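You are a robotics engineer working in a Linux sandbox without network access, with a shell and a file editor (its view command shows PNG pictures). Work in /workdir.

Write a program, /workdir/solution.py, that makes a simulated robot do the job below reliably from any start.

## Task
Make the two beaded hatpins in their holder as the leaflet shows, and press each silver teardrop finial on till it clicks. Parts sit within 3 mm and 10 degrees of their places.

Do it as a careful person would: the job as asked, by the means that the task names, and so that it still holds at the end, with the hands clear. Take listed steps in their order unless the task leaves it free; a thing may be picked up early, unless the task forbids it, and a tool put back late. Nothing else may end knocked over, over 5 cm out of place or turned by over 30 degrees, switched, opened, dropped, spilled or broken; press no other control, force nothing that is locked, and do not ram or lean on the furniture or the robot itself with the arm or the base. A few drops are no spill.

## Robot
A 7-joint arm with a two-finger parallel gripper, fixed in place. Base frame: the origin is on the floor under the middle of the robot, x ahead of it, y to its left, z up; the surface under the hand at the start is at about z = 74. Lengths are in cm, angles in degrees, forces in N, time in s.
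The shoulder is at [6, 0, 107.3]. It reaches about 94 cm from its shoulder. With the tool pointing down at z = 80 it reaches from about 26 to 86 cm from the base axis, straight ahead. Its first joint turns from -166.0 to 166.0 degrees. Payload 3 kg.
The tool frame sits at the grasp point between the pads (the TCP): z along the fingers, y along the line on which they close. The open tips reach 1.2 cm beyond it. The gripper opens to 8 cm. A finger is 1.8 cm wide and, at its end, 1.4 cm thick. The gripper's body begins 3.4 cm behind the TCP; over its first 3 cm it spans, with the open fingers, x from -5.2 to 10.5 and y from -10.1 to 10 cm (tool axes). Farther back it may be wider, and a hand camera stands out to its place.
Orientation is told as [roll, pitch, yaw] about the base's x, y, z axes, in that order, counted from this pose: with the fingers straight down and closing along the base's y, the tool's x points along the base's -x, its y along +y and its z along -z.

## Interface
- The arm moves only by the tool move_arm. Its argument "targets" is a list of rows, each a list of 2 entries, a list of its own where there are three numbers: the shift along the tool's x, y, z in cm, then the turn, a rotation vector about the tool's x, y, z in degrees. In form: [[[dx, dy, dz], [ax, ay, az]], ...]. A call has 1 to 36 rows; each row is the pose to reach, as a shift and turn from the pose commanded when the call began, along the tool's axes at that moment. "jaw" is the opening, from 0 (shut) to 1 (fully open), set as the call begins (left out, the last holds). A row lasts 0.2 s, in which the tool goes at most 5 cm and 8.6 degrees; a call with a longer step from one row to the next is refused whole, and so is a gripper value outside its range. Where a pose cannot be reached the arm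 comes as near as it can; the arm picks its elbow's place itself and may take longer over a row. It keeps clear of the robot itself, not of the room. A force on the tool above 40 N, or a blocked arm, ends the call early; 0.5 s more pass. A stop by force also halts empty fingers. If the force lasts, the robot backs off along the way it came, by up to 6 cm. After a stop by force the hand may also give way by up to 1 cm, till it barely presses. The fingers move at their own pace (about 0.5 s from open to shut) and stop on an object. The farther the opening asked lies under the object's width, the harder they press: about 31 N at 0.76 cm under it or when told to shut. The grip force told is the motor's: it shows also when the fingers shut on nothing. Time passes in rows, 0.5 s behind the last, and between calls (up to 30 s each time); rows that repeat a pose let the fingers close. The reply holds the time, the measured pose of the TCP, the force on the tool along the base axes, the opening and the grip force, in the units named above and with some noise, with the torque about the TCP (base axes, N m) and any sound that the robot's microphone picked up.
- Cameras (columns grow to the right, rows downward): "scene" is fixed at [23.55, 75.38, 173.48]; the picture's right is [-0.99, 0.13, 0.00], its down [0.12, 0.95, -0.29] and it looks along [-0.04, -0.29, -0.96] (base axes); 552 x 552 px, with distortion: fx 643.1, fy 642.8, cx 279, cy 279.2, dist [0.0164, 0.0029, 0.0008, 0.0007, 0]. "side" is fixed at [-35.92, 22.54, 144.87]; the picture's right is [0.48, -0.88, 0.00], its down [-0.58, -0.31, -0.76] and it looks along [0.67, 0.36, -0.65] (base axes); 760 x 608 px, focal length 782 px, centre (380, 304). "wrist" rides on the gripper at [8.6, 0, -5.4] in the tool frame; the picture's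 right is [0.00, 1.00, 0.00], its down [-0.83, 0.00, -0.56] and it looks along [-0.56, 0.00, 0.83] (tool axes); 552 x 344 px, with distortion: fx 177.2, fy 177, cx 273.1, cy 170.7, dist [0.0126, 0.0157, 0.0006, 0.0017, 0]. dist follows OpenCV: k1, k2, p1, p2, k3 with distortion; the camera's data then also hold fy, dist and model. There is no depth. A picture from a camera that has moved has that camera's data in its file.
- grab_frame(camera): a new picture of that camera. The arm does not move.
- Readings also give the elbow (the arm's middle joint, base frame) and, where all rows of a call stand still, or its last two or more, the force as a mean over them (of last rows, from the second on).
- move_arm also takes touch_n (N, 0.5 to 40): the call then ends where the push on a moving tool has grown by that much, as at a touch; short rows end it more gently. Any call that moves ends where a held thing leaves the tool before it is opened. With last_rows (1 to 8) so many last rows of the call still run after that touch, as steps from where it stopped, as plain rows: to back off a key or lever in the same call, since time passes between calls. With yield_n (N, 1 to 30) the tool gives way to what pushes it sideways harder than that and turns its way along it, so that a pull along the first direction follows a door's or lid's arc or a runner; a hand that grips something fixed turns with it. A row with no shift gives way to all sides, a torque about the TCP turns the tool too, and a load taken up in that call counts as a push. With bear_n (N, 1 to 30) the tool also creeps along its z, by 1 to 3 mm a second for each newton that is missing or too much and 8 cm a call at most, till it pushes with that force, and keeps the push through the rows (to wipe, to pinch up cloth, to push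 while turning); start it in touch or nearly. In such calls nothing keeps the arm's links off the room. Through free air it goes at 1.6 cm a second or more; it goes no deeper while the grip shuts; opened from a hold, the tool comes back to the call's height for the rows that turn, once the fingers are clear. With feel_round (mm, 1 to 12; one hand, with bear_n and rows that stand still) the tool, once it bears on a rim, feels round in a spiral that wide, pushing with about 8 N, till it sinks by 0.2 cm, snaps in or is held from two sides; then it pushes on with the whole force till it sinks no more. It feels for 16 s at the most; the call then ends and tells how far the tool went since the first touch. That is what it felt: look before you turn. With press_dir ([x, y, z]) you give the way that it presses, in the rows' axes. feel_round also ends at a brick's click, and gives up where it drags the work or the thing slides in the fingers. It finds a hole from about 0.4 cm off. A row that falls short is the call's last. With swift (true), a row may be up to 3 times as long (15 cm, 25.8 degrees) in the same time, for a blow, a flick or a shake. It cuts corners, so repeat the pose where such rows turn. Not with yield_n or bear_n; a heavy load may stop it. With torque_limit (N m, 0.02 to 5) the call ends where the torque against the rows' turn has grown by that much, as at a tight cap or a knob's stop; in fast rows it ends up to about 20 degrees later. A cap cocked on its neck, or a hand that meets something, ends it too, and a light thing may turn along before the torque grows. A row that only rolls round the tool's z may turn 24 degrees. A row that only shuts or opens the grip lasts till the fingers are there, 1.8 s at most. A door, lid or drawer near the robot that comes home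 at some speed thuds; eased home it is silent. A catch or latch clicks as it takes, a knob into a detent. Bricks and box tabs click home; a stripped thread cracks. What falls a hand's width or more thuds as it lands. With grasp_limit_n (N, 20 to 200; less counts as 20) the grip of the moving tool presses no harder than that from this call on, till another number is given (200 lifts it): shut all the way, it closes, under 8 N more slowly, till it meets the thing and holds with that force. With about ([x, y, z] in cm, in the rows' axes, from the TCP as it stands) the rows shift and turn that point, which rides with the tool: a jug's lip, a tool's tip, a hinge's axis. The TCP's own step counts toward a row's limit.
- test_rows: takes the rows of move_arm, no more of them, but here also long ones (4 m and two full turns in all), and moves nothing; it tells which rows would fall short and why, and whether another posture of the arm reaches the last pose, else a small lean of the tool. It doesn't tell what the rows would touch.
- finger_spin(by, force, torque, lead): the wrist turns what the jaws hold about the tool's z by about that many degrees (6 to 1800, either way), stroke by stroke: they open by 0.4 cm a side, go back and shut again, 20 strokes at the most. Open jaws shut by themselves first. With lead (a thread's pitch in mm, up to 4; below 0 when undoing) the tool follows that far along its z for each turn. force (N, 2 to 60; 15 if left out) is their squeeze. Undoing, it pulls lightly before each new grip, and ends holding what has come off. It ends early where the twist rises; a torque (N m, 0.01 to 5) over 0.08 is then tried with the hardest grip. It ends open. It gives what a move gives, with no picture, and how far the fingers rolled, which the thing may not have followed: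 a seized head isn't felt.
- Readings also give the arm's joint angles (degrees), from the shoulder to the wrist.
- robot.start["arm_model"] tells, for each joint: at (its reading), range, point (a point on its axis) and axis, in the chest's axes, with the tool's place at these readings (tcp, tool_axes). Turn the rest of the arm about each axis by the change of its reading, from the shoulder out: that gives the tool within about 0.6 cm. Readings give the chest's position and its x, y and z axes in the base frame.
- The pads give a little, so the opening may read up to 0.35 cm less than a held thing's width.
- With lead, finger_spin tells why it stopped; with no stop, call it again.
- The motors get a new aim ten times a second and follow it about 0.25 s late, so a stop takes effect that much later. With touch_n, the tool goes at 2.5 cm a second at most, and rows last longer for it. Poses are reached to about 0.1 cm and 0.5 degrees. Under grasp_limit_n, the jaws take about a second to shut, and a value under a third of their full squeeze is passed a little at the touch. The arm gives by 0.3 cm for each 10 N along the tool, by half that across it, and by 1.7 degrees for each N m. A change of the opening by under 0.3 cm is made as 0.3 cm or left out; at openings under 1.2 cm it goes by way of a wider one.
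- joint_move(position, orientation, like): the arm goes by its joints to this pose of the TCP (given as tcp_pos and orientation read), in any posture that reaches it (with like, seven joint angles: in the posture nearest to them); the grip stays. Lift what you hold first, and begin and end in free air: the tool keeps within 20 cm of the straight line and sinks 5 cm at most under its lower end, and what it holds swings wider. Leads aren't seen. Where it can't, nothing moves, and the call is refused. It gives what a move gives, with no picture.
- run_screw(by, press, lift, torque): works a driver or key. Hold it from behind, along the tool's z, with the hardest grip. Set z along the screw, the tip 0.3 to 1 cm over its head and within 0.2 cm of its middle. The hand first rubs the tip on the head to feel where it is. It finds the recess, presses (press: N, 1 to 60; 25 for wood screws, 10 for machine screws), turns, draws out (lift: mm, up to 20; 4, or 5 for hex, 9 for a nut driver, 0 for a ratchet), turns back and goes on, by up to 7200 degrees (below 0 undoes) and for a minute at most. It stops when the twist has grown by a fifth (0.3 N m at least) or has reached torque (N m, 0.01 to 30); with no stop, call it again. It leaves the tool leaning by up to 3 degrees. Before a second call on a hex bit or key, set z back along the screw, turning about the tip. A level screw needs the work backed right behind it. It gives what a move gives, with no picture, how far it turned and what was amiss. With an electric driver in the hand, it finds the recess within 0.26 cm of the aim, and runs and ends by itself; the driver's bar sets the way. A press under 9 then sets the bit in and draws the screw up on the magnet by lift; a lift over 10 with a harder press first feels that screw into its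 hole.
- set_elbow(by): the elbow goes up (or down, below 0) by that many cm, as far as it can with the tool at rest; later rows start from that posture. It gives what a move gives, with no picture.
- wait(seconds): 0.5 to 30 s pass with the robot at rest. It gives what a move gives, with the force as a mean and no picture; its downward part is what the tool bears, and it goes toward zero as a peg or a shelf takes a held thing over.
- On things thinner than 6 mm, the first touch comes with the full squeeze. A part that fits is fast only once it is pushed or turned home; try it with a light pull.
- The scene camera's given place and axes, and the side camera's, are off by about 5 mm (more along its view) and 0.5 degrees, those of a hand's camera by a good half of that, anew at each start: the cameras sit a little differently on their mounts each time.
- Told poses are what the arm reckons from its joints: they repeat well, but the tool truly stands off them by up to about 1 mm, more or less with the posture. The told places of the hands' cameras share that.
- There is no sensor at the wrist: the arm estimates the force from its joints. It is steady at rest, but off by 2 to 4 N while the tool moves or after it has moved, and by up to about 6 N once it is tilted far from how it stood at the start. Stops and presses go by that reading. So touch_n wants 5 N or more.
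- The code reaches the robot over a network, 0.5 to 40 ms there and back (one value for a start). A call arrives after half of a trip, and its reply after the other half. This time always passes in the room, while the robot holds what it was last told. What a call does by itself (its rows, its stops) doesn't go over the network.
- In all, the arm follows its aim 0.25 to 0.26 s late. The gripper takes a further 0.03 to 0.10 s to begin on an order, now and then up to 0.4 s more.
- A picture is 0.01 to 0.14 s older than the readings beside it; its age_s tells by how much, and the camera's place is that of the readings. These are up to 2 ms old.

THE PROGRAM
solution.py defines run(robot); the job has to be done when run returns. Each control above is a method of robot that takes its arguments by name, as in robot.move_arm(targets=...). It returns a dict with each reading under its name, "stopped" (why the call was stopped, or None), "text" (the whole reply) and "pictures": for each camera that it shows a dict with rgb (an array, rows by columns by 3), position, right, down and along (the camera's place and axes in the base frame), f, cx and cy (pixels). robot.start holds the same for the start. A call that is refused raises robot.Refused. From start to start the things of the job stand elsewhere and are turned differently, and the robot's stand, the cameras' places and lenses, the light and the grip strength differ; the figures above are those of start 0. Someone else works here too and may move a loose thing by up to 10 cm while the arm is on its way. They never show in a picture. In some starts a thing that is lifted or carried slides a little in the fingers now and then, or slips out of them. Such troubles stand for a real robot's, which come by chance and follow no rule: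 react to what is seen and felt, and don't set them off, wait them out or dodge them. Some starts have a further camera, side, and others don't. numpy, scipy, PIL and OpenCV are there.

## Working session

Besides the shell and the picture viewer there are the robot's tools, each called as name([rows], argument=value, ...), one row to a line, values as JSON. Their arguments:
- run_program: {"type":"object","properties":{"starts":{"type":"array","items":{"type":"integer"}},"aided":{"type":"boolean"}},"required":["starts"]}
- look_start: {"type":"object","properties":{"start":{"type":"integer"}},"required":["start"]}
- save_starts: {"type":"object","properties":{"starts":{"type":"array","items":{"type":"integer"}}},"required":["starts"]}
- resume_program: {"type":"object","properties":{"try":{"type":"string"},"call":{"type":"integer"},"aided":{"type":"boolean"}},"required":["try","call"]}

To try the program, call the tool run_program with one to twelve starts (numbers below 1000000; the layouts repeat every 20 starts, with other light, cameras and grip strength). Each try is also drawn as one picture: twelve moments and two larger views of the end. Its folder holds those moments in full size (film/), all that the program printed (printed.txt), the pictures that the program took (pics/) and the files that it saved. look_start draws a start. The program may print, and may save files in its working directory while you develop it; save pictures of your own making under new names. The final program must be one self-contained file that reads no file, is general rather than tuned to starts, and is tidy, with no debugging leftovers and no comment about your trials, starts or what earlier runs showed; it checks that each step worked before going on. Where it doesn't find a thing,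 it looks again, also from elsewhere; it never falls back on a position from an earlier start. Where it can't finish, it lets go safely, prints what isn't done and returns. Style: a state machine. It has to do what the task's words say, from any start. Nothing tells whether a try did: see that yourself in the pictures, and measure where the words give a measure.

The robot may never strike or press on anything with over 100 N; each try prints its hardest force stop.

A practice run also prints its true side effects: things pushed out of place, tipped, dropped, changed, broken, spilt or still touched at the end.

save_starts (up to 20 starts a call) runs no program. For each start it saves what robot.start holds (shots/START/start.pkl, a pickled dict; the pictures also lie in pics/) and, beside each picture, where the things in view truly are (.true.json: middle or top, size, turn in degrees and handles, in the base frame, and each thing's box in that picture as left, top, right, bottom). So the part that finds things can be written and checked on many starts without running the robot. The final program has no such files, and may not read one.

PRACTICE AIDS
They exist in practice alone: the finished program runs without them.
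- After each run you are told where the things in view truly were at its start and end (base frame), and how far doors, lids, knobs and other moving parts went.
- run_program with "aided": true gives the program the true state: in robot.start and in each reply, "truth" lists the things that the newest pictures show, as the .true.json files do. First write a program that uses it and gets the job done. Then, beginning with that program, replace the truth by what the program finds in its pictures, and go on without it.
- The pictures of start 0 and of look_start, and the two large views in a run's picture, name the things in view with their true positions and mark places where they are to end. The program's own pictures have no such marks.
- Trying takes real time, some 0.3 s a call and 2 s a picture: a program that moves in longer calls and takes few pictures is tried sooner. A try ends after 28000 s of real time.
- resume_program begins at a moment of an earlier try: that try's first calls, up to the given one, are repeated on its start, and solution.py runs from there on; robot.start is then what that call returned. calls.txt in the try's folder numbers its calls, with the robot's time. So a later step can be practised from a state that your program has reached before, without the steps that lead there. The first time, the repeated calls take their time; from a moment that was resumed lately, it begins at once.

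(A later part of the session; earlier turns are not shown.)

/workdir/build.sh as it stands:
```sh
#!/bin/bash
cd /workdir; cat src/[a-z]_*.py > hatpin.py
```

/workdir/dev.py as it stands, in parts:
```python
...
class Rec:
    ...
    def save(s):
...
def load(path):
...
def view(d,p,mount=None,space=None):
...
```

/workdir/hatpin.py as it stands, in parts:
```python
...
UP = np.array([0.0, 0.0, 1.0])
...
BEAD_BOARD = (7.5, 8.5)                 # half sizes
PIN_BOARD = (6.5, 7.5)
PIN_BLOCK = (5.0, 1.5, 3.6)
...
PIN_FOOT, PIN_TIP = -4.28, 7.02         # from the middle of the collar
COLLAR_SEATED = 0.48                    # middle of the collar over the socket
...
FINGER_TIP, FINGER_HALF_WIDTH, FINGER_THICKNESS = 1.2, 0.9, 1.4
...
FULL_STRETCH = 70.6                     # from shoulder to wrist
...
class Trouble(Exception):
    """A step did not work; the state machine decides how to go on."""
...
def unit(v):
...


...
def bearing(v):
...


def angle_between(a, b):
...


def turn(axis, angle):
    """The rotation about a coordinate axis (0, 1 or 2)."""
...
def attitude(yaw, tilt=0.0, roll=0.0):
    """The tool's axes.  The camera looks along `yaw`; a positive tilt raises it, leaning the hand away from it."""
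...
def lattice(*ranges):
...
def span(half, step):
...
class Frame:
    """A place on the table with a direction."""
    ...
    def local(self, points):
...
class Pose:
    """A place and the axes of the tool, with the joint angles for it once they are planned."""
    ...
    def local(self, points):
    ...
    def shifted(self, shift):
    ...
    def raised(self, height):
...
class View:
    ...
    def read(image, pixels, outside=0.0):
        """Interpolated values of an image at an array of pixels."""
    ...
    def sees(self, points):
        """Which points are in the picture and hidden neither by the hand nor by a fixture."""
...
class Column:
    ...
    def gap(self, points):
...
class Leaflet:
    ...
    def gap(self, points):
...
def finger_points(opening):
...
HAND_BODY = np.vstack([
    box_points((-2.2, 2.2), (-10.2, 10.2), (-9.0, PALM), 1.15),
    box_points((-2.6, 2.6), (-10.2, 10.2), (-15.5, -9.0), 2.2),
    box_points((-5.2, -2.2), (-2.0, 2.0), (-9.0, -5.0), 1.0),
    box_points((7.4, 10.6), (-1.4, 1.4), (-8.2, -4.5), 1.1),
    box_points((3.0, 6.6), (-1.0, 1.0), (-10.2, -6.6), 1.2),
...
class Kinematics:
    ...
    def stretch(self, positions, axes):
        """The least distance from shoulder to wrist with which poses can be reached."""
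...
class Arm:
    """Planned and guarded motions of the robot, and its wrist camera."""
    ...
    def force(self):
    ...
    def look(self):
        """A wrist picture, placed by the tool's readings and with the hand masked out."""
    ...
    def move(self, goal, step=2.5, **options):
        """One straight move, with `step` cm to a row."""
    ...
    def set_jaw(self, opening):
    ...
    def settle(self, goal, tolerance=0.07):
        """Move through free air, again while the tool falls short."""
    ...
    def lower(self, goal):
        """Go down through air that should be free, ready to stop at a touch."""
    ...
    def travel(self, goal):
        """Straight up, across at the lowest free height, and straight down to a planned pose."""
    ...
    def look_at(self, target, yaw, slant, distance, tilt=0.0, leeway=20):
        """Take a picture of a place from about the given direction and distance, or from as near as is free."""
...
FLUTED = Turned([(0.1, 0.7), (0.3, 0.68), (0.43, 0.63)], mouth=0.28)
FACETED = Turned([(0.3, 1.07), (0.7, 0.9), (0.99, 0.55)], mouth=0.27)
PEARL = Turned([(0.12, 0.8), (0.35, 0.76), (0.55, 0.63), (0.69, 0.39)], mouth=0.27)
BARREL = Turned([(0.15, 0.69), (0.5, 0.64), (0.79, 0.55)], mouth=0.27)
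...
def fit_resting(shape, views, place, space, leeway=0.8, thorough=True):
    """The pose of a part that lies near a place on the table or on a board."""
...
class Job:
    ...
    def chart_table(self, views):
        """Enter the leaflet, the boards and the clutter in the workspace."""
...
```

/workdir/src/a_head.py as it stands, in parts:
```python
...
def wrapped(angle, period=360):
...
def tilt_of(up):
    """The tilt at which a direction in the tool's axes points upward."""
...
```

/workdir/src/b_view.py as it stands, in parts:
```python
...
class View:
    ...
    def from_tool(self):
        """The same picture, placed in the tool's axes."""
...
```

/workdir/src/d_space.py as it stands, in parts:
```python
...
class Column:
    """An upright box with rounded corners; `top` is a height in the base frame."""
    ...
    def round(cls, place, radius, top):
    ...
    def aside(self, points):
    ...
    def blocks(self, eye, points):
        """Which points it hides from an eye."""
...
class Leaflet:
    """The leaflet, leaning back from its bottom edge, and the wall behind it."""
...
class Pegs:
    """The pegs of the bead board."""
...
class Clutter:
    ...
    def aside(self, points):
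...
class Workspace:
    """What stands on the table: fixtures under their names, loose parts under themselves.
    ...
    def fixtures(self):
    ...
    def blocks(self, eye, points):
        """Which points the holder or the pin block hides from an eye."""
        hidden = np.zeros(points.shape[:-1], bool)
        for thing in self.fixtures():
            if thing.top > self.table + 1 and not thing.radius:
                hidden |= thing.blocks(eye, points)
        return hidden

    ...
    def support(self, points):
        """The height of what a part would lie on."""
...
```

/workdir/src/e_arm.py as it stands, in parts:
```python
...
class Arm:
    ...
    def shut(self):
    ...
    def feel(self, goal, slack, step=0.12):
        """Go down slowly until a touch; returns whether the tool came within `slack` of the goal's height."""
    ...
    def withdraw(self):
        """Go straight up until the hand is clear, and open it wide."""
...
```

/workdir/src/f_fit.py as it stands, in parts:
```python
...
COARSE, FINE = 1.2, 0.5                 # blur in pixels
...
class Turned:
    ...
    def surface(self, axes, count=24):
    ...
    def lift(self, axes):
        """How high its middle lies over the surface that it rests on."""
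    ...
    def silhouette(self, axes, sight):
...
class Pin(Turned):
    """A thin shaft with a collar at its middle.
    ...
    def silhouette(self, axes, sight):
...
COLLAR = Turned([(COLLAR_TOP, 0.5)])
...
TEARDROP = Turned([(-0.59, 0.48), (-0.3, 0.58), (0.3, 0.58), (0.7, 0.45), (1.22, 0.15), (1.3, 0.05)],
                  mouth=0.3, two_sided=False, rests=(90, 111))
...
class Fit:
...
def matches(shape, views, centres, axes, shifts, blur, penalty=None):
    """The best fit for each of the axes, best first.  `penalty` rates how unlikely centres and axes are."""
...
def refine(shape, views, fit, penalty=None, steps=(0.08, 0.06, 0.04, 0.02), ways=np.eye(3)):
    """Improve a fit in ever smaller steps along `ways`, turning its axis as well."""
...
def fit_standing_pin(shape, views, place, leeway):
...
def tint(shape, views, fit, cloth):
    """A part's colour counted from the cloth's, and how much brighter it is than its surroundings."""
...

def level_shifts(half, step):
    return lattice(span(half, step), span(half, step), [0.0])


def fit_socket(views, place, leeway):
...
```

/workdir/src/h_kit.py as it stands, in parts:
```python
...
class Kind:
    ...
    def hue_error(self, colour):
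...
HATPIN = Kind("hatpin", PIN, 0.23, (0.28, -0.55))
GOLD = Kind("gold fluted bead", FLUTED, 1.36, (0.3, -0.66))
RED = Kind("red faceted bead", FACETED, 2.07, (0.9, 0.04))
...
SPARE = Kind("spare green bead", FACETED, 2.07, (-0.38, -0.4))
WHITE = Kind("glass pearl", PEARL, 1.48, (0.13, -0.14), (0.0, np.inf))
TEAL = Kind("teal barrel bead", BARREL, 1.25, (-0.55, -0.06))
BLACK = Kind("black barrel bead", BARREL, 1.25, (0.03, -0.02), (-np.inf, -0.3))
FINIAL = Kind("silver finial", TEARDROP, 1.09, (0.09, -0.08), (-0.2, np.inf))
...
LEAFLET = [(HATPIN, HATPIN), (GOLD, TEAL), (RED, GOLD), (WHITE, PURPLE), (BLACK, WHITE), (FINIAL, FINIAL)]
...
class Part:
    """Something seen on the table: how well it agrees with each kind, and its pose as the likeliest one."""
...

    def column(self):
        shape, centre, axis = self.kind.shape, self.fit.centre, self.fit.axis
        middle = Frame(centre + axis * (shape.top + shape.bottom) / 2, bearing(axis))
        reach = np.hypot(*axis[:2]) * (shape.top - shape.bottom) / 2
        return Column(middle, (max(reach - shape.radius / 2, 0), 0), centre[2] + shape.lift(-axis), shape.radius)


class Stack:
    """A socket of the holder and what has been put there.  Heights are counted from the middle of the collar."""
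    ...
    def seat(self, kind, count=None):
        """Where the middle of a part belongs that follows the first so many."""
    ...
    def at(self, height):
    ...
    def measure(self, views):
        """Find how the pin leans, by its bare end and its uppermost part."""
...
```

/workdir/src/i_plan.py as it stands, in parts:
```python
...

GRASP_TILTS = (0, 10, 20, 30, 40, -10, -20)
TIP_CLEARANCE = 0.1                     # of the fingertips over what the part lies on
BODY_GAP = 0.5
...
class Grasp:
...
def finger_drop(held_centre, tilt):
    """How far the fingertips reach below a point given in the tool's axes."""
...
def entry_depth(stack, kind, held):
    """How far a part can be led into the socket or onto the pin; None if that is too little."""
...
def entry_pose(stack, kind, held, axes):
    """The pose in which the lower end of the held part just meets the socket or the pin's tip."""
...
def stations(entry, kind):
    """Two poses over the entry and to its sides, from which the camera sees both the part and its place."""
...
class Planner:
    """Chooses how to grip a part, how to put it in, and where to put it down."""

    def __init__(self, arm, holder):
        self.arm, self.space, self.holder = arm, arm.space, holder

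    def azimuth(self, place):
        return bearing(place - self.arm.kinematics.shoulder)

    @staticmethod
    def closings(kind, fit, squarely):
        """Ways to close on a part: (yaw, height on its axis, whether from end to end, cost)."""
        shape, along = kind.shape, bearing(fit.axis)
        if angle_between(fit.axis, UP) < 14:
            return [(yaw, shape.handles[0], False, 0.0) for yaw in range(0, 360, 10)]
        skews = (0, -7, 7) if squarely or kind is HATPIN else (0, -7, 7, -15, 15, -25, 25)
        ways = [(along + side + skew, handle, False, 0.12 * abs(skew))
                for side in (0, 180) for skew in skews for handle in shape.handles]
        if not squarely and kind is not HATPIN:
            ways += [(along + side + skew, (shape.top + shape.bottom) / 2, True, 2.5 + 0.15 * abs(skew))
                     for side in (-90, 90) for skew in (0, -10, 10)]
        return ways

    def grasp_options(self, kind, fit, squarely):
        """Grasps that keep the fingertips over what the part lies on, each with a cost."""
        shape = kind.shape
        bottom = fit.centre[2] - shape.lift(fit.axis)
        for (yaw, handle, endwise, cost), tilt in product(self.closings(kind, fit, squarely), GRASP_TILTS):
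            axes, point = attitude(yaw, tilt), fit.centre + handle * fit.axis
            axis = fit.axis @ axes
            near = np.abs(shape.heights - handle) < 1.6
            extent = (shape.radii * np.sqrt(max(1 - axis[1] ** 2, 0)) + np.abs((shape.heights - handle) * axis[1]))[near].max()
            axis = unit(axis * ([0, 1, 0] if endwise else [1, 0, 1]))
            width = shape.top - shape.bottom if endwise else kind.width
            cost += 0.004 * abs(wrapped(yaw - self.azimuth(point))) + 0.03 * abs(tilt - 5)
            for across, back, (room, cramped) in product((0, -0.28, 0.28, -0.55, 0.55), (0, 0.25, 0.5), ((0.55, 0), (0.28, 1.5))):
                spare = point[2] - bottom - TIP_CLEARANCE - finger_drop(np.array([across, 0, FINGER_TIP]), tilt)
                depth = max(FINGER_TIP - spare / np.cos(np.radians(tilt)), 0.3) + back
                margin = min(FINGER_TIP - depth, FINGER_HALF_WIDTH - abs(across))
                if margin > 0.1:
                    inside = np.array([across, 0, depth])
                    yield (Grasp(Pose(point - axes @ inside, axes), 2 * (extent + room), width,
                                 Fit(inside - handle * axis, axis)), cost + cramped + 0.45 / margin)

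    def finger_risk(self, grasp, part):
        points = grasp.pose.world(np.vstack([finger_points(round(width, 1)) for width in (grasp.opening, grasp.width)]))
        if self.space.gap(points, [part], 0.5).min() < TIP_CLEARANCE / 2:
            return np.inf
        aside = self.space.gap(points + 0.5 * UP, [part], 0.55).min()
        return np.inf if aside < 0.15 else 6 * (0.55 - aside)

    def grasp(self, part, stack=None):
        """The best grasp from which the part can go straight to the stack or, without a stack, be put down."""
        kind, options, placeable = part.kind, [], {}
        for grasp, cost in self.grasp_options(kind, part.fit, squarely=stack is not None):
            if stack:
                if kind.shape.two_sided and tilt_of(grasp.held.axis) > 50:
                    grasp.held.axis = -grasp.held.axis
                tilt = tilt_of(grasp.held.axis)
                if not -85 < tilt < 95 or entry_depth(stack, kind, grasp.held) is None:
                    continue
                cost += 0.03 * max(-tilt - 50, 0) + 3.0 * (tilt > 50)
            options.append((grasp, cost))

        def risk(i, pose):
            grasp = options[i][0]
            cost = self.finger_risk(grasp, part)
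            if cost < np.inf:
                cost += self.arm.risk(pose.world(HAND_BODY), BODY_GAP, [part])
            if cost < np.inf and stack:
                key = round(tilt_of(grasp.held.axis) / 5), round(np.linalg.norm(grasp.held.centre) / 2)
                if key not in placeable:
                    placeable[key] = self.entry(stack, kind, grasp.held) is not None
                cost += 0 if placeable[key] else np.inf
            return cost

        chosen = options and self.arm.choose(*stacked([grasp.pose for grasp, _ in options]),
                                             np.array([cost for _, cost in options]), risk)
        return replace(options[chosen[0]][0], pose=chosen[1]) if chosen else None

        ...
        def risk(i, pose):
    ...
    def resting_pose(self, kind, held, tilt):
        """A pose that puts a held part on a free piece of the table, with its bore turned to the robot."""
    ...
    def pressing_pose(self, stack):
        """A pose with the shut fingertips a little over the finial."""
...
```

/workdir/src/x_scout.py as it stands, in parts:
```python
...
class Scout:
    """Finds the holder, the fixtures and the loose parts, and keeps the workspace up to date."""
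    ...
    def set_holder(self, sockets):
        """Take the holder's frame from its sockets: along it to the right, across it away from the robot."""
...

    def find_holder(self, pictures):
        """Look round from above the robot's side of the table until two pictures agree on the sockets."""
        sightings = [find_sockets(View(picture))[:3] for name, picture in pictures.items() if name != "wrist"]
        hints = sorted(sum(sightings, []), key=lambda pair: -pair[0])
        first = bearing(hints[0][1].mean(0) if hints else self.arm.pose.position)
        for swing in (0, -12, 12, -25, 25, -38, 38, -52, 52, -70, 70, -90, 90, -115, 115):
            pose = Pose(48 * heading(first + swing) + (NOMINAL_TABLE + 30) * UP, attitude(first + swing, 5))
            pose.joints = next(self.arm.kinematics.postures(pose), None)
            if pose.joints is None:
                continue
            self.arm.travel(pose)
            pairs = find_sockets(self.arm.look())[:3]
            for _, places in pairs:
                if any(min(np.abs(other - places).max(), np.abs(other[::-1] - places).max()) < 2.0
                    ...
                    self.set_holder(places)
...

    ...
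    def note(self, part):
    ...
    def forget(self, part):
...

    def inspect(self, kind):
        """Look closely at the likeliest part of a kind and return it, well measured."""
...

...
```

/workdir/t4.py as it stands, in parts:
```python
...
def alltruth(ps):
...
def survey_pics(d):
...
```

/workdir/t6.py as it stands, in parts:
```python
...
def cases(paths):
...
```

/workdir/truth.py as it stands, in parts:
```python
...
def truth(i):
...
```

```bash
cd /workdir; python3 - <<'E'
def sub(path,old,new,count=1):
    s=open(path).read(); assert old in s,(path,old); open(path,'w').write(s.replace(old,new,count))
sub('src/d_space.py','''        """Which points the holder or the pin block hides from an eye."""
        hidden = np.zeros(points.shape[:-1], bool)
        for thing in self.fixtures():
            if thing.top > self.table + 1 and not thing.radius:
                hidden |= thing.blocks(eye, points)
''','''        """Which points the holder, the pin block or a hatpin hides from an eye; a hatpin does not hide itself."""
        hidden = np.zeros(points.shape[:-1], bool)
        for thing in self.fixtures():
            if thing.top > self.table + 1:
                hidden |= thing.blocks(eye, points) & (not thing.radius or thing.aside(points) > 0.4)
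''')
sub('src/f_fit.py','def level_shifts(','''def fit_held(shape, views, held, up):
    """The pose in the tool's axes of a part that was gripped at `held` and may have slid along `up` since."""
    def penalty(centres, axes):
        return 0.04 * np.linalg.norm(centres - held.centre, axis=-1) + 0.25 / shape.swing * angle_between(axes, held.axis)

    views = [view.from_tool() for view in views]
    axes = np.array([turn(1, shape.swing * lean) @ held.axis for lean in span(0.2, 0.05)])
    fit = matches(shape, views, held.centre, axes, np.outer(span(1.05, 0.07), up), FINE, penalty)[0]
    return refine(shape, views, fit, penalty, (0.04, 0.02), ways=np.array([up, [0, 1, 0]]))


def level_shifts(''')
E
cat > src/y_job.py <<'E'


# ---------------------------------------------------------------------------------------------- the job

TROUBLES_PER_STEP = 8
HOVER = 3.0


class Job:
    """The state machine.  Each state is a method that returns the next one, or raises Trouble.

        find_holder -> calibrate -> survey -> choose_part -> pick_up -> aim -> put_in -> verify (-> press)
        -> next_step -> choose_part ... -> final_check -> finish

    A part that cannot go straight to its place is moved first (pick_up -> put_down -> choose_part).  After a
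    trouble, recover frees the hand and the table is surveyed again.
    """

    def __init__(self, robot):
        self.robot = robot
        self.space = Workspace()
        self.arm = Arm(robot, self.space)
        self.scout = Scout(self.arm)
        self.planner = None
        self.stacks, self.steps = [], []
        self.part = self.grasp = self.held = self.entry = None
        self.direct = False                 # the grasp allows the part to go straight to its place
        self.offered = False                # the part has been at its place, so it may have stayed there
        self.troubles = self.surveys = self.put_downs = self.offers = 0

    def run(self):
        state = self.find_holder
        while state:
            try:
                state = state()
            except Trouble as trouble:
                print(f"Trouble: {trouble}.")
                self.troubles += 1
                state = self.recover if self.troubles < TROUBLES_PER_STEP else self.give_up

    @property
    def stack(self):
        return self.steps[0][0]

    @property
    def kind(self):
        return self.steps[0][1]

    # Getting to know the table.

    def find_holder(self):
        self.scout.find_holder(self.robot.start["pictures"])
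        return self.calibrate

    def calibrate(self):
        self.scout.calibrate()
        self.planner = Planner(self.arm, self.scout.holder)
        self.stacks = [Stack(side, socket) for side, socket in zip(("left", "right"), self.scout.sockets)]
        self.steps = [step for kinds in LEAFLET for step in zip(self.stacks, kinds)]
        return self.survey

    def survey(self):
        self.surveys += 1
        self.scout.survey(self.surveys - 1, sum(not stack.kinds for stack in self.stacks))
        return self.choose_part

    # One part.

    def choose_part(self):
        self.part = self.scout.inspect(self.kind)
        self.grasp = self.planner.grasp(self.part, self.stack)
        self.direct = self.grasp is not None
        self.grasp = self.grasp or self.planner.grasp(self.part)
        if self.grasp is None:
            raise Trouble(f"the fingers cannot get at the {self.kind.name}")
        return self.pick_up

    def pick_up(self):
        arm, grasp, part = self.arm, self.grasp, self.part
        arm.travel(grasp.pose.raised(HOVER))
        if not part.slot:
            grasp.pose = grasp.pose.shifted(part.shift_in(arm.look()))
        arm.set_jaw(grasp.opening)
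        arm.settle(grasp.pose.raised(HOVER))
        arm.lower(grasp.pose.raised(1.2))
        if not arm.feel(grasp.pose, slack=0.15, step=0.2):
            raise Trouble(f"the fingers met something beside the {self.kind.name}")
        arm.shut()
        if not -0.3 < arm.opening - grasp.width < 0.3 or arm.opening < 0.1:
            arm.set_jaw(grasp.opening)
            raise Trouble(f"the fingers did not close on the {self.kind.name}")
        self.scout.forget(part)
        self.hold(Fit(arm.pose.local(grasp.pose.world(grasp.held.centre)) * [1, 0, 1], grasp.held.axis))
        self.offers = 0
        return self.aim if self.direct else self.put_down

    def hold(self, held):
        self.held, self.arm.grip = held, self.arm.opening
        self.arm.load = held.centre + self.kind.shape.surface(held.axis[None], 8)[0]

    def aim(self):
        """Carry the part over its place and measure both."""
        arm, stack, kind = self.arm, self.stack, self.kind
        entry = self.planner.entry(stack, kind, self.held)
        if entry is None:
            raise Trouble(f"the {kind.name} cannot be brought to the {stack.name} as it is held")
        first, last = stations(entry, kind)
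        arm.travel(first)
        views = [arm.look()]
        arm.settle(last, 0.3)
        views.append(arm.look())
        if kind is HATPIN:
            stack.socket = fit_socket(views, stack.socket, 0.16).centre
        else:
            stack.measure(views)
        self.measured = fit_held(kind.shape, views, self.held, self.grasp.pose.axes[2])
        self.entry = entry_pose(stack, kind, self.held, entry.axes)
        return self.put_in

    def put_in(self):
        arm, kind, entry = self.arm, self.kind, self.entry
        depth = entry_depth(self.stack, kind, self.held)
        above = entry.raised(arm.pose.position[2] - entry.position[2])
        arm.settle(above, 0.2)
        arm.settle(entry.raised(0.9), 0.04)
        self.offered, self.clicks = True, arm.clicks
        beyond = 0.0 if kind.shape.two_sided else 0.25
        if not arm.feel(entry.raised(-depth - beyond), slack=depth / 2 + beyond):
            arm.settle(above, 0.3)
            self.offers += 1
            if self.offers < 3:
                return self.aim
            raise Trouble(f"the {kind.name} does not go into its place")
        arm.set_jaw(max(kind.width + 0.9, 1.4))
        return self.verify

    def verify(self):
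        """See whether the part is in its place."""
        stack, kind = self.stack, self.kind
        self.space.things[stack.name] = stack.column(kind)
        self.arm.withdraw()
        self.offered = False
        if not stack.shows(self.scout.stack_views(stack, stack.seat(kind)), kind, len(stack.kinds), self.scout.cloth):
            raise Trouble(f"the {kind.name} is not in its place on the {stack.name}")
        stack.kinds.append(kind)
        if kind is HATPIN and self.part.slot:
            self.scout.slots.remove(self.part.slot)
        return self.press if kind is FINIAL else self.next_step

    def press(self):
        """Press the finial down with the shut fingertips until it clicks."""
        arm, stack = self.arm, self.stack
        if arm.clicks == self.clicks:
            pose = self.planner.pressing_pose(stack)
            if pose is None:
                raise Trouble(f"the finial of the {stack.name} is out of reach")
            arm.travel(pose.raised(2.0))
            arm.shut()
            arm.settle(pose)
            unloaded = arm.force[2]
            arm.feel(pose.raised(-1.6), slack=1.2)
            for _ in range(20):
                if arm.clicks > self.clicks or arm.force[2] - unloaded > HARDEST_PRESS \
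                        or arm.pose.position[2] < pose.position[2] - 1.8:
                    break
                arm.move(pose.raised(arm.pose.position[2] - 0.16 - pose.position[2]), step=0.06)
            arm.settle(pose, 0.3)
            arm.withdraw()
            if arm.clicks == self.clicks:
                raise Trouble(f"the finial of the {stack.name} did not click")
        stack.clicked = True
        return self.next_step

    def next_step(self):
        self.steps.pop(0)
        self.troubles = self.put_downs = 0
        self.scout.doubts.clear()
        return self.choose_part if self.steps else self.final_check

    def put_down(self):
        """Put the held part on a free piece of the table, to take it anew."""
        arm, kind = self.arm, self.kind
        pose = self.planner.resting_pose(kind, self.held, tilt_of(self.grasp.pose.axes[2]))
        if pose is None:
            raise Trouble(f"there is no room to put the {kind.name} down")
        arm.travel(pose.raised(HOVER))
        arm.feel(pose.raised(-0.1), slack=1.5, step=0.15)
        self.scout.note(Part({kind: 1.0}, Fit(arm.pose.world(self.held.centre), arm.pose.axes @ self.held.axis)))
        arm.set_jaw(arm.opening + 1.0)
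        arm.withdraw()
        self.put_downs += 1
        if self.put_downs > 2:
            raise Trouble(f"the {kind.name} had to be put down again")
        return self.choose_part

    # Troubles and the end.

    def recover(self):
        if self.arm.grip is not None:
            return self.put_down
        if self.offered:
            return self.verify
        self.arm.withdraw()
        if not self.stacks:
            return self.find_holder
        if not self.steps:
            return self.final_check
        return self.press if FINIAL in self.stack.kinds else self.survey

    def final_check(self):
        return self.finish

    def finish(self):
        self.arm.settle(self.arm.pose.raised(10), 3)
        print("Both hatpins are made.")

    def give_up(self):
        print("Not done:", ", ".join(f"{kind.name} of the {stack.name}" for stack, kind in self.steps) or "the whole job")


def run(robot):
    Job(robot).run()
E
python3 - <<'E'
def sub(path,old,new,count=1):
    s=open(path).read(); assert old in s,(path,old); open(path,'w').write(s.replace(old,new,count))
sub('/workdir/src/h_kit.py','''    def column(self):
        shape, centre''','''    def shift_in(self, view):
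        """How far a new picture moves the part from its known place.  Raises if the part has gone."""
        shape, fit = self.kind.shape, self.fit
        outline = fit.centre + shape.silhouette(fit.axis[None], fit.centre - view.eye)[0][0]
        if view.sees(outline).mean() < 0.8:
            return np.zeros(3)
        seen = matches(shape, [view], fit.centre, fit.axis[None], level_shifts(0.24, 0.04), FINE)[0]
        if seen.score < 0.35 * fit.score:
            raise Trouble(f"the {self.kind.name} has gone from its place")
        return (seen.centre - fit.centre) / 2

    def column(self):
        shape, centre''')
s=open('/workdir/src/h_kit.py').read()
a=s.index('    def column(self):\n        top = self.seat')
s=s[:a]+'''    def evidence(self, views, kind, count, cloth):
        """How well the views agree with a part of this kind after the first so many."""
        if kind is HATPIN:
            self.pin = fit_standing_pin(Pin(COLLAR, bare=COLLAR_TOP), views, self.socket + COLLAR_SEATED * UP, 0.14)
            return self.pin.score
        shifts = lattice(span(0.24, 0.08), span(0.24, 0.08), span(0.16, 0.08))
        fit = matches(kind.shape, views, self.at(self.seat(kind, count)), self.pin.axis[None], shifts, FINE)[0]
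        return fit.score - 0.6 * kind.hue_error(tint(kind.shape, views, fit, cloth)[0])

    def shows(self, views, kind, count, cloth):
        return self.evidence(views, kind, count, cloth) > 0.05

    def column(self, kind):
        """The room that it takes once a part of this kind is on it."""
        top = self.seat(FINIAL) + TEARDROP.top + 0.2 if kind is FINIAL else PIN_TIP
        return Column.round(self.socket, 0.7 if kind is HATPIN else 1.2, self.at(top)[2])
'''
open('/workdir/src/h_kit.py','w').write(s)
sub('/workdir/src/x_scout.py','''    def inspect(self, kind):''','''    def stack_views(self, stack, height):
        """Two pictures of a hatpin from the side."""
        looks = (self.arm.look_at(stack.at(height + 0.5), self.holder.yaw + 90 + yaw, 55, 13, -10) for yaw in (-25, 25, 0, 50, -50))
        views = list(islice(filter(None, looks), 2))
        if not views:
            raise Trouble(f"the {stack.name} cannot be looked at")
        return views

    def inspect(self, kind):''')
E
./build.sh
cat > t12.py <<'E'
# offline feasibility of grasps in all layouts, from the truth
import sys,time,pickle; sys.path.insert(0,'/workdir')
from hatpin import *; from truth import truth
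KN={'fluted bead':GOLD,'faceted bead':RED,'glass pearl':WHITE,'barrel bead':TEAL,'teardrop finial':FINIAL,'spare green bead':SPARE}
def world(i):
    class R: start=pickle.load(open(f'shots/{i}/start.pkl','rb')); Refused=Exception
    j=Job(R); T=truth(i); g=lambda n:[t for t in T if t['name']==n][0]; fr=lambda t:Frame(np.r_[t['centre'][:2],74.],t['yaw'])
    h=fr(g('hatpin holder')); j.scout.set_holder(h.at(np.array([-3.6,3.6]),0,5.6)); sp=j.space; sp.floor=74; h=j.scout.holder
    sp.things['leaflet']=Leaflet(Frame(h.at(0,11),h.yaw),22.3)
    bb=fr(g('bead board')); pb=fr(g('pin board')); pins=[t for t in T if t['name']=='hatpin']
    if pb.local(np.array(pins[0]['centre']))[1]<0: pb.yaw+=180
    sp.things['bead board']=Column(bb,BEAD_BOARD,74.8); sp.things['pegs']=Pegs(bb,75.3); sp.things['pin board']=Column(pb,PIN_BOARD,74.8)
    sp.things['pin block']=Column(Frame(pb.at(0,3.45),pb.yaw),PIN_BLOCK,77.6); sp.things['nb']=Column(Frame(h.at(-34.5,0),h.yaw),(3.5,13.5),77)
    j.planner=Planner(j.arm,h); j.stacks=[Stack(s,k) for s,k in zip(('left','right'),j.scout.sockets)]; j.scout.pin_board=pb
    return j,T
def desc(g,h): 
    if g is None: return 'NONE'
    return f"y{wrapped(bearing(-g.pose.axes[:,0])-h.yaw-90):.0f} t{tilt_of(g.pose.axes[2]):.0f} p{tilt_of(g.held.axis):.0f} g{g.held.centre[0]:.2f},{g.held.centre[2]:.2f}"
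if __name__=='__main__':
  for i in map(int,sys.argv[1:]):
    j,T=world(i); h=j.scout.holder; t0=time.time(); out=[]
    for t in T:
        if t['name'] in KN:
            k=KN[t['name']]; a=turn(2,t['yaw'])@turn(1,t['tilt'])[:,2]; c=np.array(t['centre'])-a*(k.shape.top+k.shape.bottom)/2
            c[2]=max(j.space.support(c[None])[0]*(c[2]>75.2) ,74)+k.shape.lift(a); j.scout.note(Part({k:1.},Fit(c,a)))
    P=[Part({HATPIN:1.},Fit(j.scout.pin_board.at(s*2.8,3.45,5.48),UP),s) for s in (-1,1)]
    for p in P: j.scout.note(p)
    for p,s in zip(P,j.stacks):
        out.append('pin '+desc(j.planner.grasp(p,s),h)); j.scout.forget(p); s.kinds=[HATPIN]; j.space.things[s.name]=s.column(GOLD)
    for p in sorted(j.scout.parts,key=lambda p:p.kind is FINIAL):
        if p.kind is SPARE: continue
        s=j.stacks[0]; s.kinds=[HATPIN,GOLD,RED,WHITE]+[BLACK]*(p.kind is FINIAL)
        g=j.planner.grasp(p,s); tag=''
        if g is None: g=j.planner.grasp(p); tag='*'
        if tag or p.kind is FINIAL or abs(tilt_of(g.pose.axes[2]))>15 or g.held.centre[0]: out.append(f"{tag}{p.kind.name.split()[1][:4]}@{np.round(h.local(p.fit.centre)[:2]).astype(int)} "+desc(g,h))
        if p.kind is not FINIAL: j.scout.forget(p)
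    print(i,round(time.time()-t0),' | '.join(out),flush=True)
E
(python3 t12.py 0 1 2 3 4 5 6 7 8 9 > v/o1.txt 2>&1 & python3 t12.py 10 11 12 13 14 15 16 17 18 19 > v/o2.txt 2>&1; wait); cat v/o1.txt v/o2.txt
```

```text
0 6 pin y-30 t0 p0 g0.00,4.80 | pin y-40 t0 p0 g0.00,4.80 | barr@[-24  14] y90 t20 p20 g-0.55,0.83 | flut@[ 0 -9] y-20 t0 p0 g-0.55,0.85 | flut@[-16 -16] y0 t10 p10 g-0.55,0.91 | pear@[-10   8] y-10 t0 p0 g0.28,0.60 | pear@[ -5 -10] y-20 t0 p0 g0.28,0.60 | fini@[ 28 -11] y-81 t10 p-80 g0.28,0.92 | *fini@[1 8] y-6 t10 p180 g-0.55,0.77
Traceback (most recent call last):
  File "/workdir/t12.py", line 21, in <module>
    j,T=world(i); h=j.scout.holder; t0=time.time(); out=[]
        ~~~~~^^^
  File "/workdir/t12.py", line 8, in world
    h=fr(g('hatpin holder')); j.scout.set_holder(h.at(np.array([-3.6,3.6]),0,5.6)); sp=j.space; sp.floor=74; h=j.scout.holder
         ~^^^^^^^^^^^^^^^^^
  File "/workdir/t12.py", line 7, in <lambda>
    j=Job(R); T=truth(i); g=lambda n:[t for t in T if t['name']==n][0]; fr=lambda t:Frame(np.r_[t['centre'][:2],74.],t['yaw'])
                                     ~~~~~~~~~~~~~~~~~~~~~~~~~~~~~~^^^
IndexError: list index out of range
Traceback (most recent call last):
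  File "/workdir/t12.py", line 21, in <module>
    j,T=world(i); h=j.scout.holder; t0=time.time(); out=[]
        ~~~~~^^^
  File "/workdir/t12.py", line 10, in world
    bb=fr(g('bead board')); pb=fr(g('pin board')); pins=[t for t in T if t['name']=='hatpin']
                                  ~^^^^^^^^^^^^^
  File "/workdir/t12.py", line 7, in <lambda>
    j=Job(R); T=truth(i); g=lambda n:[t for t in T if t['name']==n][0]; fr=lambda t:Frame(np.r_[t['centre'][:2],74.],t['yaw'])
                                     ~~~~~~~~~~~~~~~~~~~~~~~~~~~~~~^^^
IndexError: list index out of range
```

```bash
cd /workdir; wc -l src/* hatpin.py | tail -14; python3 - <<'E'
s=open('t12.py').read()
a=s.index('def world'); b=s.index('def desc')
s=s[:a]+'''import dev,glob
from t4 import alltruth,survey_pics
def world(i):
    d=dev.load(glob.glob(f'runs/0[01][09]_start{i}')[0])
    class R: start=d['start']; Refused=Exception
    j=Job(R); j.scout.set_holder(d['extra']['sockets']); ps=survey_pics(d)
    j.scout.chart_table([dev.view(d,p,space=j.space) for p in ps]); j.space.floor=j.space.table
    j.planner=Planner(j.arm,j.scout.holder); j.stacks=[Stack(s,k) for s,k in zip(('left','right'),j.scout.sockets)]
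    return j,alltruth(ps)
'''+s[b:]
s=s.replace("c[2]=max(j.space.support(c[None])[0]*(c[2]>75.2) ,74)+k.shape.lift(a)","c[2]=j.space.table+.8*(c[2]-k.shape.lift(a)>74.4)+k.shape.lift(a)")
open('t12.py','w').write(s)
E
(python3 t12.py 0 1 4 5 7 8 > v/o1.txt 2>&1 & python3 t12.py 9 10 11 12 13 19 > v/o2.txt 2>&1; wait); cat v/o1.txt v/o2.txt | sed 's/pin y[-0-9]* t0 p0 g0.00,4.80 | //g'
```

```text
   165 src/a_head.py
    77 src/b_view.py
    39 src/c_holder.py
   156 src/d_space.py
   274 src/e_arm.py
   264 src/f_fit.py
   116 src/g_chart.py
   123 src/h_kit.py
   177 src/i_plan.py
   193 src/x_scout.py
   222 src/y_job.py
  1806 hatpin.py
  3612 total
0 4 flut@[ 0 -9] y-20 t0 p0 g-0.55,0.85 | pear@[-10   8] y-10 t0 p0 g0.28,0.60 | barr@[-24  14] y100 t20 p20 g0.28,0.88 | flut@[-16 -16] y-0 t10 p10 g-0.55,0.91 | pear@[ -5 -10] y-20 t0 p0 g0.28,0.60 | fini@[ 28 -11] y-81 t10 p-80 g0.28,0.92 | *fini@[1 8] y-6 t10 p180 g-0.28,0.82
1 10 face@[-26  17] y-80 t-20 p-20 g-0.28,0.67 | pear@[ -6 -17] y-30 t10 p10 g-0.28,0.70 | barr@[-5  9] y-20 t10 p10 g-0.55,0.80 | flut@[-14 -16] y-10 t10 p10 g-0.55,0.91 | pear@[1 8] y-10 t10 p10 g-0.28,0.70 | fini@[24 -5] y97 t10 p-80 g0.28,0.92 | *fini@[11  6] y129 t10 p104 g-0.28,1.05
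4 8 flut@[-11   3] y105 t10 p10 g-0.55,0.91 | face@[-6  7] y-15 t10 p10 g0.28,0.49 | pear@[-7 -8] y-55 t0 p0 g-0.28,0.60 | flut@[-20  -5] y5 t0 p0 g-0.28,0.85 | face@[-21  10] y5 t0 p0 g-0.28,0.55 | pear@[-10   8] y-5 t0 p0 g0.28,0.60 | *fini@[-16   4] y-8 t30 p120 g-0.55,0.85 | fini@[ 9 -9] y-24 t0 p90 g-0.55,0.72
5 7 pin y-25 t10 p10 g-0.78,4.73 | *flut@[-30  -7] y84 t0 p-180 g-0.55,0.85 | face@[-6  8] y-15 t0 p0 g-0.28,0.55 | pear@[-18   1] y15 t0 p0 g0.28,0.60 | barr@[-13 -13] y5 t10 p10 g-0.28,0.60 | flut@[  4 -18] y-15 t10 p10 g-0.55,0.91 | pear@[-22 -20] y5 t10 p10 g-0.28,0.70 | fini@[27 -8] y112 t10 p-84 g0.28,0.90 | *fini@[15 -6] NONE
7 11 pin y-30 t-10 p-10 g0.78,4.73 | pin y-30 t-20 p-20 g1.54,4.53 | flut@[-17  10] y-0 t-10 p-10 g0.55,0.91 | *face@[-3  8] NONE | barr@[-7 10] y-10 t-10 p-10 g-0.28,0.70 | barr@[-12  10] y-0 t-20 p-20 g0.28,0.68 | flut@[-30   4] y90 t0 p0 g-0.55,0.85 | face@[-27  10] y140 t20 p20 g-0.28,0.72 | pear@[  5 -17] y-30 t0 p0 g0.28,0.60 | *fini@[20  8] NONE | *fini@[19  4] NONE
8 5 pin y-40 t-10 p-10 g0.78,4.73 | pin y-30 t-20 p-20 g1.54,4.53 | flut@[-24  -7] y-50 t0 p0 g0.55,0.85 | face@[-27  17] y160 t20 p20 g0.55,0.77 | pear@[ -8 -19] y-10 t0 p0 g-0.28,0.60 | barr@[-14  10] y0 t0 p0 g-0.28,0.50 | barr@[-3  7] y20 t10 p10 g-0.28,0.60 | *flut@[-30   3] NONE | pear@[ -7 -14] y-10 t0 p0 g-0.28,0.60 | *fini@[-9 10] y-8 t-10 p-100 g0.28,0.82 | fini@[ -2 -19] y-41 t10 p-80 g0.28,0.92
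9 4 flut@[  9 -11] y-25 t0 p0 g0.28,0.85 | pear@[-19 -12] y15 t0 p0 g-0.28,0.60 | barr@[-29  19] y145 t30 p30 g-0.28,0.75 | flut@[-20  -4] y55 t0 p0 g0.55,0.85 | pear@[-9  7] y-5 t0 p0 g-0.28,0.60 | *fini@[-4 10] NONE | fini@[ 25 -13] y90 t10 p-80 g0.28,0.92
10 4 *pear@[-15   7] y-15 t10 p180 g0.55,0.98 | barr@[-27  16] y-30 t-10 p-10 g-0.55,0.74 | flut@[-23   9] y0 t0 p0 g-0.28,0.85 | *fini@[13  8] y13 t0 p0 g0.28,0.72 | fini@[  6 -13] y-97 t10 p-80 g0.55,0.97
11 5 pin y-30 t-10 p-10 g0.78,4.73 | pin y-30 t-20 p-20 g1.54,4.53 | *flut@[-12  -4] y82 t10 p0 g-0.55,0.59 | pear@[-2 -8] y-20 t-10 p-10 g0.28,0.70 | flut@[ -3 -19] y-20 t0 p0 g-0.28,0.85 | pear@[-3  8] y20 t0 p0 g-0.55,1.10 | fini@[27 -6] y81 t10 p-80 g0.28,0.92 | *fini@[ 12 -11] y-13 t10 p121 g-0.55,0.68
12 3 flut@[-17   7] y0 t0 p0 g0.28,0.85 | flut@[-29 -15] y50 t0 p0 g-0.55,0.85 | pear@[ 4 -9] y-10 t0 p0 g-0.28,0.60 | *fini@[6 6] NONE | fini@[ -7 -12] y101 t10 p-80 g0.28,0.92
13 2 pear@[-22  -9] y-0 t10 p10 g-0.28,0.70 | barr@[-9  7] y-10 t10 p10 g-0.28,0.60 | barr@[ -7 -21] y-0 t10 p10 g-0.28,0.60 | flut@[-9 -7] y10 t0 p0 g-0.55,0.85 | pear@[ -6 -12] y-20 t0 p0 g0.28,0.60 | fini@[  6 -18] y23 t10 p-80 g0.28,0.92 | *fini@[27 11] y151 t30 p-60 g-0.55,0.85
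19 9 flut@[-4 -7] y-5 t0 p0 g-0.55,0.85 | pear@[-18 -21] y5 t10 p10 g-0.28,0.70 | flut@[-6 10] y-15 t0 p0 g0.28,1.10 | face@[-30   3] y85 t-10 p-10 g-0.55,0.79 | pear@[-26   4] y55 t0 p0 g0.28,0.60 | fini@[-9 -7] y1 t10 p-80 g0.28,0.92 | fini@[ -8 -12] y87 t10 p-80 g0.55,0.97
```

```bash
cd /workdir; python3 - <<'E'
def sub(path,old,new,count=1):
    s=open(path).read(); assert old in s,(path,old); open(path,'w').write(s.replace(old,new,count))
sub('src/i_plan.py','cost + cramped + 0.45 / margin)','cost + cramped + 0.45 / margin + abs(across))')
sub('t12.py',"if __name__=='__main__':","""import pickle,os
FITS=pickle.load(open('v/fits.pkl','rb')) if os.path.exists('v/fits.pkl') else {}
def why(j,p,squarely=False):
    from collections import Counter
    P=j.planner; K=j.arm.kinematics; R={}
    for g,c in P.grasp_options(p.kind,p.fit,squarely):
        key=(round(wrapped(bearing(-g.pose.axes[:,0])-P.holder.yaw-90)),round(tilt_of(g.pose.axes[2])))
        if key[0]%30>=10 and angle_between(p.fit.axis,UP)<14: continue
        fp=g.pose.world(finger_points(round(g.opening,1))); bp=g.pose.world(HAND_BODY)
        worst=lambda q:min(((round(float(t.gap(q).min()),1),n if isinstance(n,str) else 'part') for n,t in j.space.things.items() if n is not p))
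        st=K.stretch(g.pose.position,g.pose.axes)
        if P.finger_risk(g,p)==np.inf: r=(0,)+worst(fp+.5*UP)
        elif j.arm.risk(bp,BODY_GAP,[p])==np.inf: r=(1,)+worst(bp)
        elif st>FULL_STRETCH: r=(2,-round(st,1),'far')
        else: r=(3,0,'ik')
        R[key]=max(R.get(key,r),r)
    print('   ',p.kind.name,np.round(P.holder.local(p.fit.centre),1),'axis',round(wrapped(bearing(p.fit.axis)-P.holder.yaw-90)),Counter((r[0],r[2]) for r in R.values()))
    for lv in (3,2,1): print('      ',lv,[(k,r[1:]) for k,r in sorted(R.items(),key=lambda x:x[1],reverse=True) if r[0]==lv][:6])
if __name__=='__main__':""")
sub('t12.py',"; j.scout.note(Part({k:1.},Fit(c,a)))","""; f=Fit(c,a)
            for q in FITS.get(str(i),[]):
                if np.linalg.norm(q.centre-c)<1.2: f=q
            j.scout.note(Part({k:1.},f))""")
sub('t12.py',"        if tag or p.kind is FINIAL or abs(tilt_of(g.pose.axes[2]))>15 or g.held.centre[0]:","        if g is None: why(j,p)\n        if tag:")
E
./build.sh; python3 - <<'E'
import sys,pickle; sys.path.insert(0,'/workdir')
from hatpin import *
C=pickle.load(open('v/cases.pkl','rb')); SH={'fluted bead':FLUTED,'faceted bead':FACETED,'glass pearl':PEARL,'barrel bead':BARREL,'teardrop finial':TEARDROP}
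F={}
for st,n,t,c,V,space,b in C:
    if n in SH:
        for v in V: v.hidden=v.hidden.astype(np.float32)
        f=fit_resting(SH[n],V,c,space)
        if f.score>.1: F.setdefault(st,[]).append(f)
        if f.lead<.06: print(st,n,round(f.score,2),round(f.lead,2),round(angle_between(f.axis,UP)),t['tilt'],end=' | ')
        for v in V: v.tensors={}; v.hidden=None
pickle.dump(F,open('v/fits.pkl','wb'))
E
echo; (python3 t12.py 1 4 5 7 8 > v/o1.txt 2>&1 & python3 t12.py 0 9 10 11 12 13 19 > v/o2.txt 2>&1; wait); cat v/o1.txt v/o2.txt | sed 's/pin y[-0-9]* t[-0-9]* p[-0-9]* g[-.0-9]*,4... | //g; s/np.float64//g'
```

```text
10 glass pearl 0.49 0.06 70 103 | 13 teardrop finial 0.35 0.04 90 90 | 7 teardrop finial 0.2 0.04 112 90 | 7 teardrop finial 0.17 0.02 90 90 | 
    silver finial [11.4  6.5  0.6] axis -173 Counter({(0, 'pin board'): 77, (1, 'leaflet'): 43, (1, 'right hatpin'): 8, (1, 'holder'): 8, (1, 'pin block'): 3, (0, 'pin block'): 1})
       3 []
       2 []
       1 [((-18, 20), (0.4, 'pin block')), ((-18, 30), (0.4, 'pin block')), ((-173, 10), (0.1, 'right hatpin')), ((7, -10), (0.1, 'right hatpin')), ((107, 20), (-0.3, 'leaflet')), ((107, 10), (-0.5, 'leaflet'))]
1 12 *fini@[11  6] NONE
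4 7 *fini@[-16   4] y7 t10 p100 g0.00,0.87
5 5 *fini@[15 -6] y9 t10 p0 g0.55,0.95
    red faceted bead [-3.5  8.3  1. ] axis -90 Counter({(1, 'leaflet'): 51, (1, 'holder'): 23, (1, 'left hatpin'): 6, (1, 'right hatpin'): 4})
       3 []
       2 []
       1 [((-150, 10), (0.4, 'holder')), ((-30, 10), (0.1, 'holder')), ((30, 10), (-0.1, 'right hatpin')), ((180, 10), (-0.1, 'left hatpin')), ((0, 30), (-0.2, 'leaflet')), ((30, 0), (-0.3, 'right hatpin'))]
    silver finial [19.6  8.5  0.6] axis -93 Counter({(1, 'leaflet'): 116, (1, 'pin block'): 12, (2, 'far'): 12})
       3 []
       2 [((167, 20), ((-74.5), 'far')), ((177, 20), ((-74.9), 'far')), ((-173, 20), ((-75.5), 'far')), ((-13, -10), ((-76.7), 'far')), ((-3, -10), ((-76.9), 'far')), ((7, -10), ((-77.3), 'far'))]
       1 [((177, 30), (0.4, 'pin block')), ((167, 30), (0.4, 'pin block')), ((-173, 30), (0.3, 'pin block')), ((-3, 20), (0.2, 'leaflet')), ((-118, 30), (0.1, 'pin block')), ((-13, 20), (-0.0, 'leaflet'))]
    silver finial [18.5  4.7  0.7] axis -59 Counter({(0, 'pin board'): 91, (0, 'pin block'): 49})
       3 []
       2 []
       1 []
7 22 *face@[-3  8] NONE | *fini@[20  8] NONE | *fini@[18  5] NONE
    gold fluted bead [-29.5   2.5   0.5] axis 27 Counter({(0, 'clutter'): 97, (0, 'bead board'): 43})
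       3 []
       2 []
       1 []
8 6 *flut@[-30   3] NONE | *fini@[-9 10] y-8 t-10 p-100 g0.00,0.87
0 4 *fini@[1 8] y-6 t10 p180 g0.00,0.87
    silver finial [-3.7  9.6  0.6] axis -17 Counter({(1, 'leaflet'): 88, (1, 'holder'): 24, (0, 'leaflet'): 15, (1, 'left hatpin'): 11, (1, 'right hatpin'): 2})
       3 []
       2 []
       1 [((-17, 0), (0.4, 'left hatpin')), ((-17, 10), (0.4, 'leaflet')), ((-24, 0), (0.3, 'leaflet')), ((170, 20), (-0.0, 'leaflet')), ((178, 20), (-0.0, 'leaflet')), ((-172, 20), (-0.1, 'left hatpin'))]
9 6 *fini@[-4 10] NONE
10 4 *fini@[12  8] y15 t0 p0 g0.28,0.72
11 5 *fini@[ 11 -12] y-34 t0 p-115 g-0.55,0.62
    silver finial [5.8 6.4 0.6] axis -129 Counter({(0, 'holder base'): 67, (1, 'leaflet'): 42, (1, 'holder'): 14, (0, 'holder'): 13, (1, 'right hatpin'): 4})
       3 []
       2 []
       1 [((26, 0), (-0.6, 'holder')), ((-29, 0), (-0.7, 'right hatpin')), ((26, -10), (-0.9, 'holder')), ((151, 20), (-1.0, 'right hatpin')), ((-144, 10), (-1.0, 'leaflet')), ((36, -10), (-1.0, 'leaflet'))]
12 5 *fini@[6 6] NONE
13 2 *fini@[27 11] y154 t30 p-60 g-0.55,0.85
19 8 pin y-35 t0 p0 g0.00,4.80
```

```bash
cd /workdir; python3 - <<'E'
def sub(path,old,new,count=1):
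    s=open(path).read(); assert old in s,(path,old); open(path,'w').write(s.replace(old,new,count))
s=open('src/i_plan.py').read()
a=s.index('    @staticmethod\n    def closings'); b=s.index('    def finger_risk')
s=s[:a]+'''    @staticmethod
    def closings(kind, fit, direct):
        """Ways to close on a part: (yaw, height on its axis, whether from end to end, cost)."""
        shape, along = kind.shape, bearing(fit.axis)
        if angle_between(fit.axis, UP) < 14:
            return [(yaw, shape.handles[0], False, 0.0) for yaw in np.arange(0, 360, 10 if direct else 7.5)]
        ways = []
        for yaw in np.arange(0, 360, 7.5):
            skew = abs(wrapped(yaw, 180))
            if skew < 10 or (skew < 50 and not direct and kind is not HATPIN):
                ways += [(along + yaw, handle, False, 0.12 * skew) for handle in shape.handles]
            elif not direct and kind is not HATPIN:
                ways.append((along + yaw, (shape.top + shape.bottom) / 2, True, 2.5 + 0.15 * (90 - skew)))
        return ways

    def grasp_options(self, kind, fit, direct):
        """Grasps that keep the fingertips over what the part lies on, each with a cost."""
        shape = kind.shape
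        height = shape.lift(fit.axis) - TIP_CLEARANCE
        tilts = np.arange(-25, 51, 5)
        for (yaw, handle, endwise, cost), tilt in product(self.closings(kind, fit, direct), tilts):
            axes, point = attitude(yaw, tilt), fit.centre + handle * fit.axis
            if self.space.gap(Pose(point - 0.9 * axes[:, 2], axes).world(HAND_BODY[::7]), far=0).min() < -0.8:
                continue
            axis = fit.axis @ axes
            extents = shape.radii * np.hypot(axis[0], axis[2]) + np.abs((shape.heights - handle) * axis[1])
            extent = extents[np.abs(shape.heights - handle) < 1.6].max()
            axis = unit(axis * ([0, 1, 0] if endwise else [1, 0, 1]))
            width = shape.top - shape.bottom if endwise else kind.width
            cost += 0.004 * abs(wrapped(yaw - self.azimuth(point))) + 0.03 * abs(tilt - 5)
            for across, back, (room, cramped) in product((0, -0.28, 0.28, -0.55, 0.55), (0, 0.25, 0.5), ROOMS):
                spare = height + handle * fit.axis[2] - finger_drop(np.array([across, 0, FINGER_TIP]), tilt)
                depth = max(FINGER_TIP - spare / np.cos(np.radians(tilt)), 0.3) + back
                margin = min(FINGER_TIP - depth, FINGER_HALF_WIDTH - abs(across))
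                if margin > 0.1:
                    inside = np.array([across, 0, depth])
                    yield (Grasp(Pose(point - axes @ inside, axes), 2 * (extent + room), width,
                                 Fit(inside - handle * axis, axis)), cost + cramped + 0.45 / margin + abs(across))

'''+s[b:]
s=s.replace("GRASP_TILTS = (0, 10, 20, 30, 40, -10, -20)\n","ROOMS = (0.55, 0.0), (0.28, 1.5)        # between a finger and the part on the way down, and the cost of so little\n")
s=s.replace("squarely=stack is not None","direct=stack is not None")
open('src/i_plan.py','w').write(s)
sub('src/y_job.py','''if not -0.3 < arm.opening - grasp.width < 0.3 or arm.opening < 0.1:''','''least, most = (grasp.width - 0.3, grasp.width + 0.3) if self.direct else (0.0, grasp.opening - 0.3)
        if not max(least, 0.1) < arm.opening < most:''')
E
./build.sh
cat > solution.py <<'E'
import sys
sys.path.insert(0,'/workdir')
import devrun
def run(robot): devrun.run(robot)
E
cat > devrun.py <<'E'
"""Runs hatpin.Job with a recorder and notes what each state knew."""
import sys,traceback,time,copy,importlib.util,os,shutil
import numpy as np, dev
import hatpin as H
STATES='find_holder calibrate survey clear choose_part pick_up aim put_in verify press put_down nudge recover final_check finish give_up'.split()
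def run(robot,prepare=None):
    r=dev.Rec(robot); j=H.Job(r); ev=[]; t0=time.process_time(); shutil.copy('/workdir/hatpin.py','hatpin_used.py')
    def wrap(name):
        f=getattr(j,name)
        def g():
            e=dict(state=name,n0=r.n,kind=j.kind.name if j.steps else None,stack=j.stack.name if j.steps else None,t=time.process_time()-t0); ev.append(e); r.tag=len(ev)-1
            try: return f()
            except H.Trouble as x: e['trouble']=str(x); raise
            finally:
                d=lambda o:None if o is None else {k:(d(v) if hasattr(v,'__dataclass_fields__') else copy.copy(v)) for k,v in vars(o).items() if k!='ratings'}
                e.update(n1=r.n,part=d(j.part),grasp=d(j.grasp),held=d(j.held),entry=d(j.entry),direct=j.direct,measured=d(getattr(j,'measured',None)),pins=[d(s.pin) for s in j.stacks],socks=[s.socket.copy() for s in j.stacks],
                    parts=[(p.kind.name,round(p.rating,2),p.fit.centre.copy()) for p in j.scout.parts],cloth=j.scout.cloth)
        setattr(j,name,g)
    for n in STATES:
        if hasattr(j,n): wrap(n)
    if prepare: prepare(j,r)
    try: j.run()
    except Exception: traceback.print_exc(file=sys.stdout)
    r.extra=dict(mount=j.arm.mount,sockets=j.scout.sockets,ev=ev); r.save()
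    print('cpu',round(time.process_time()-t0),'pics',len(r.pics))
E
```

```text
(no output)
```

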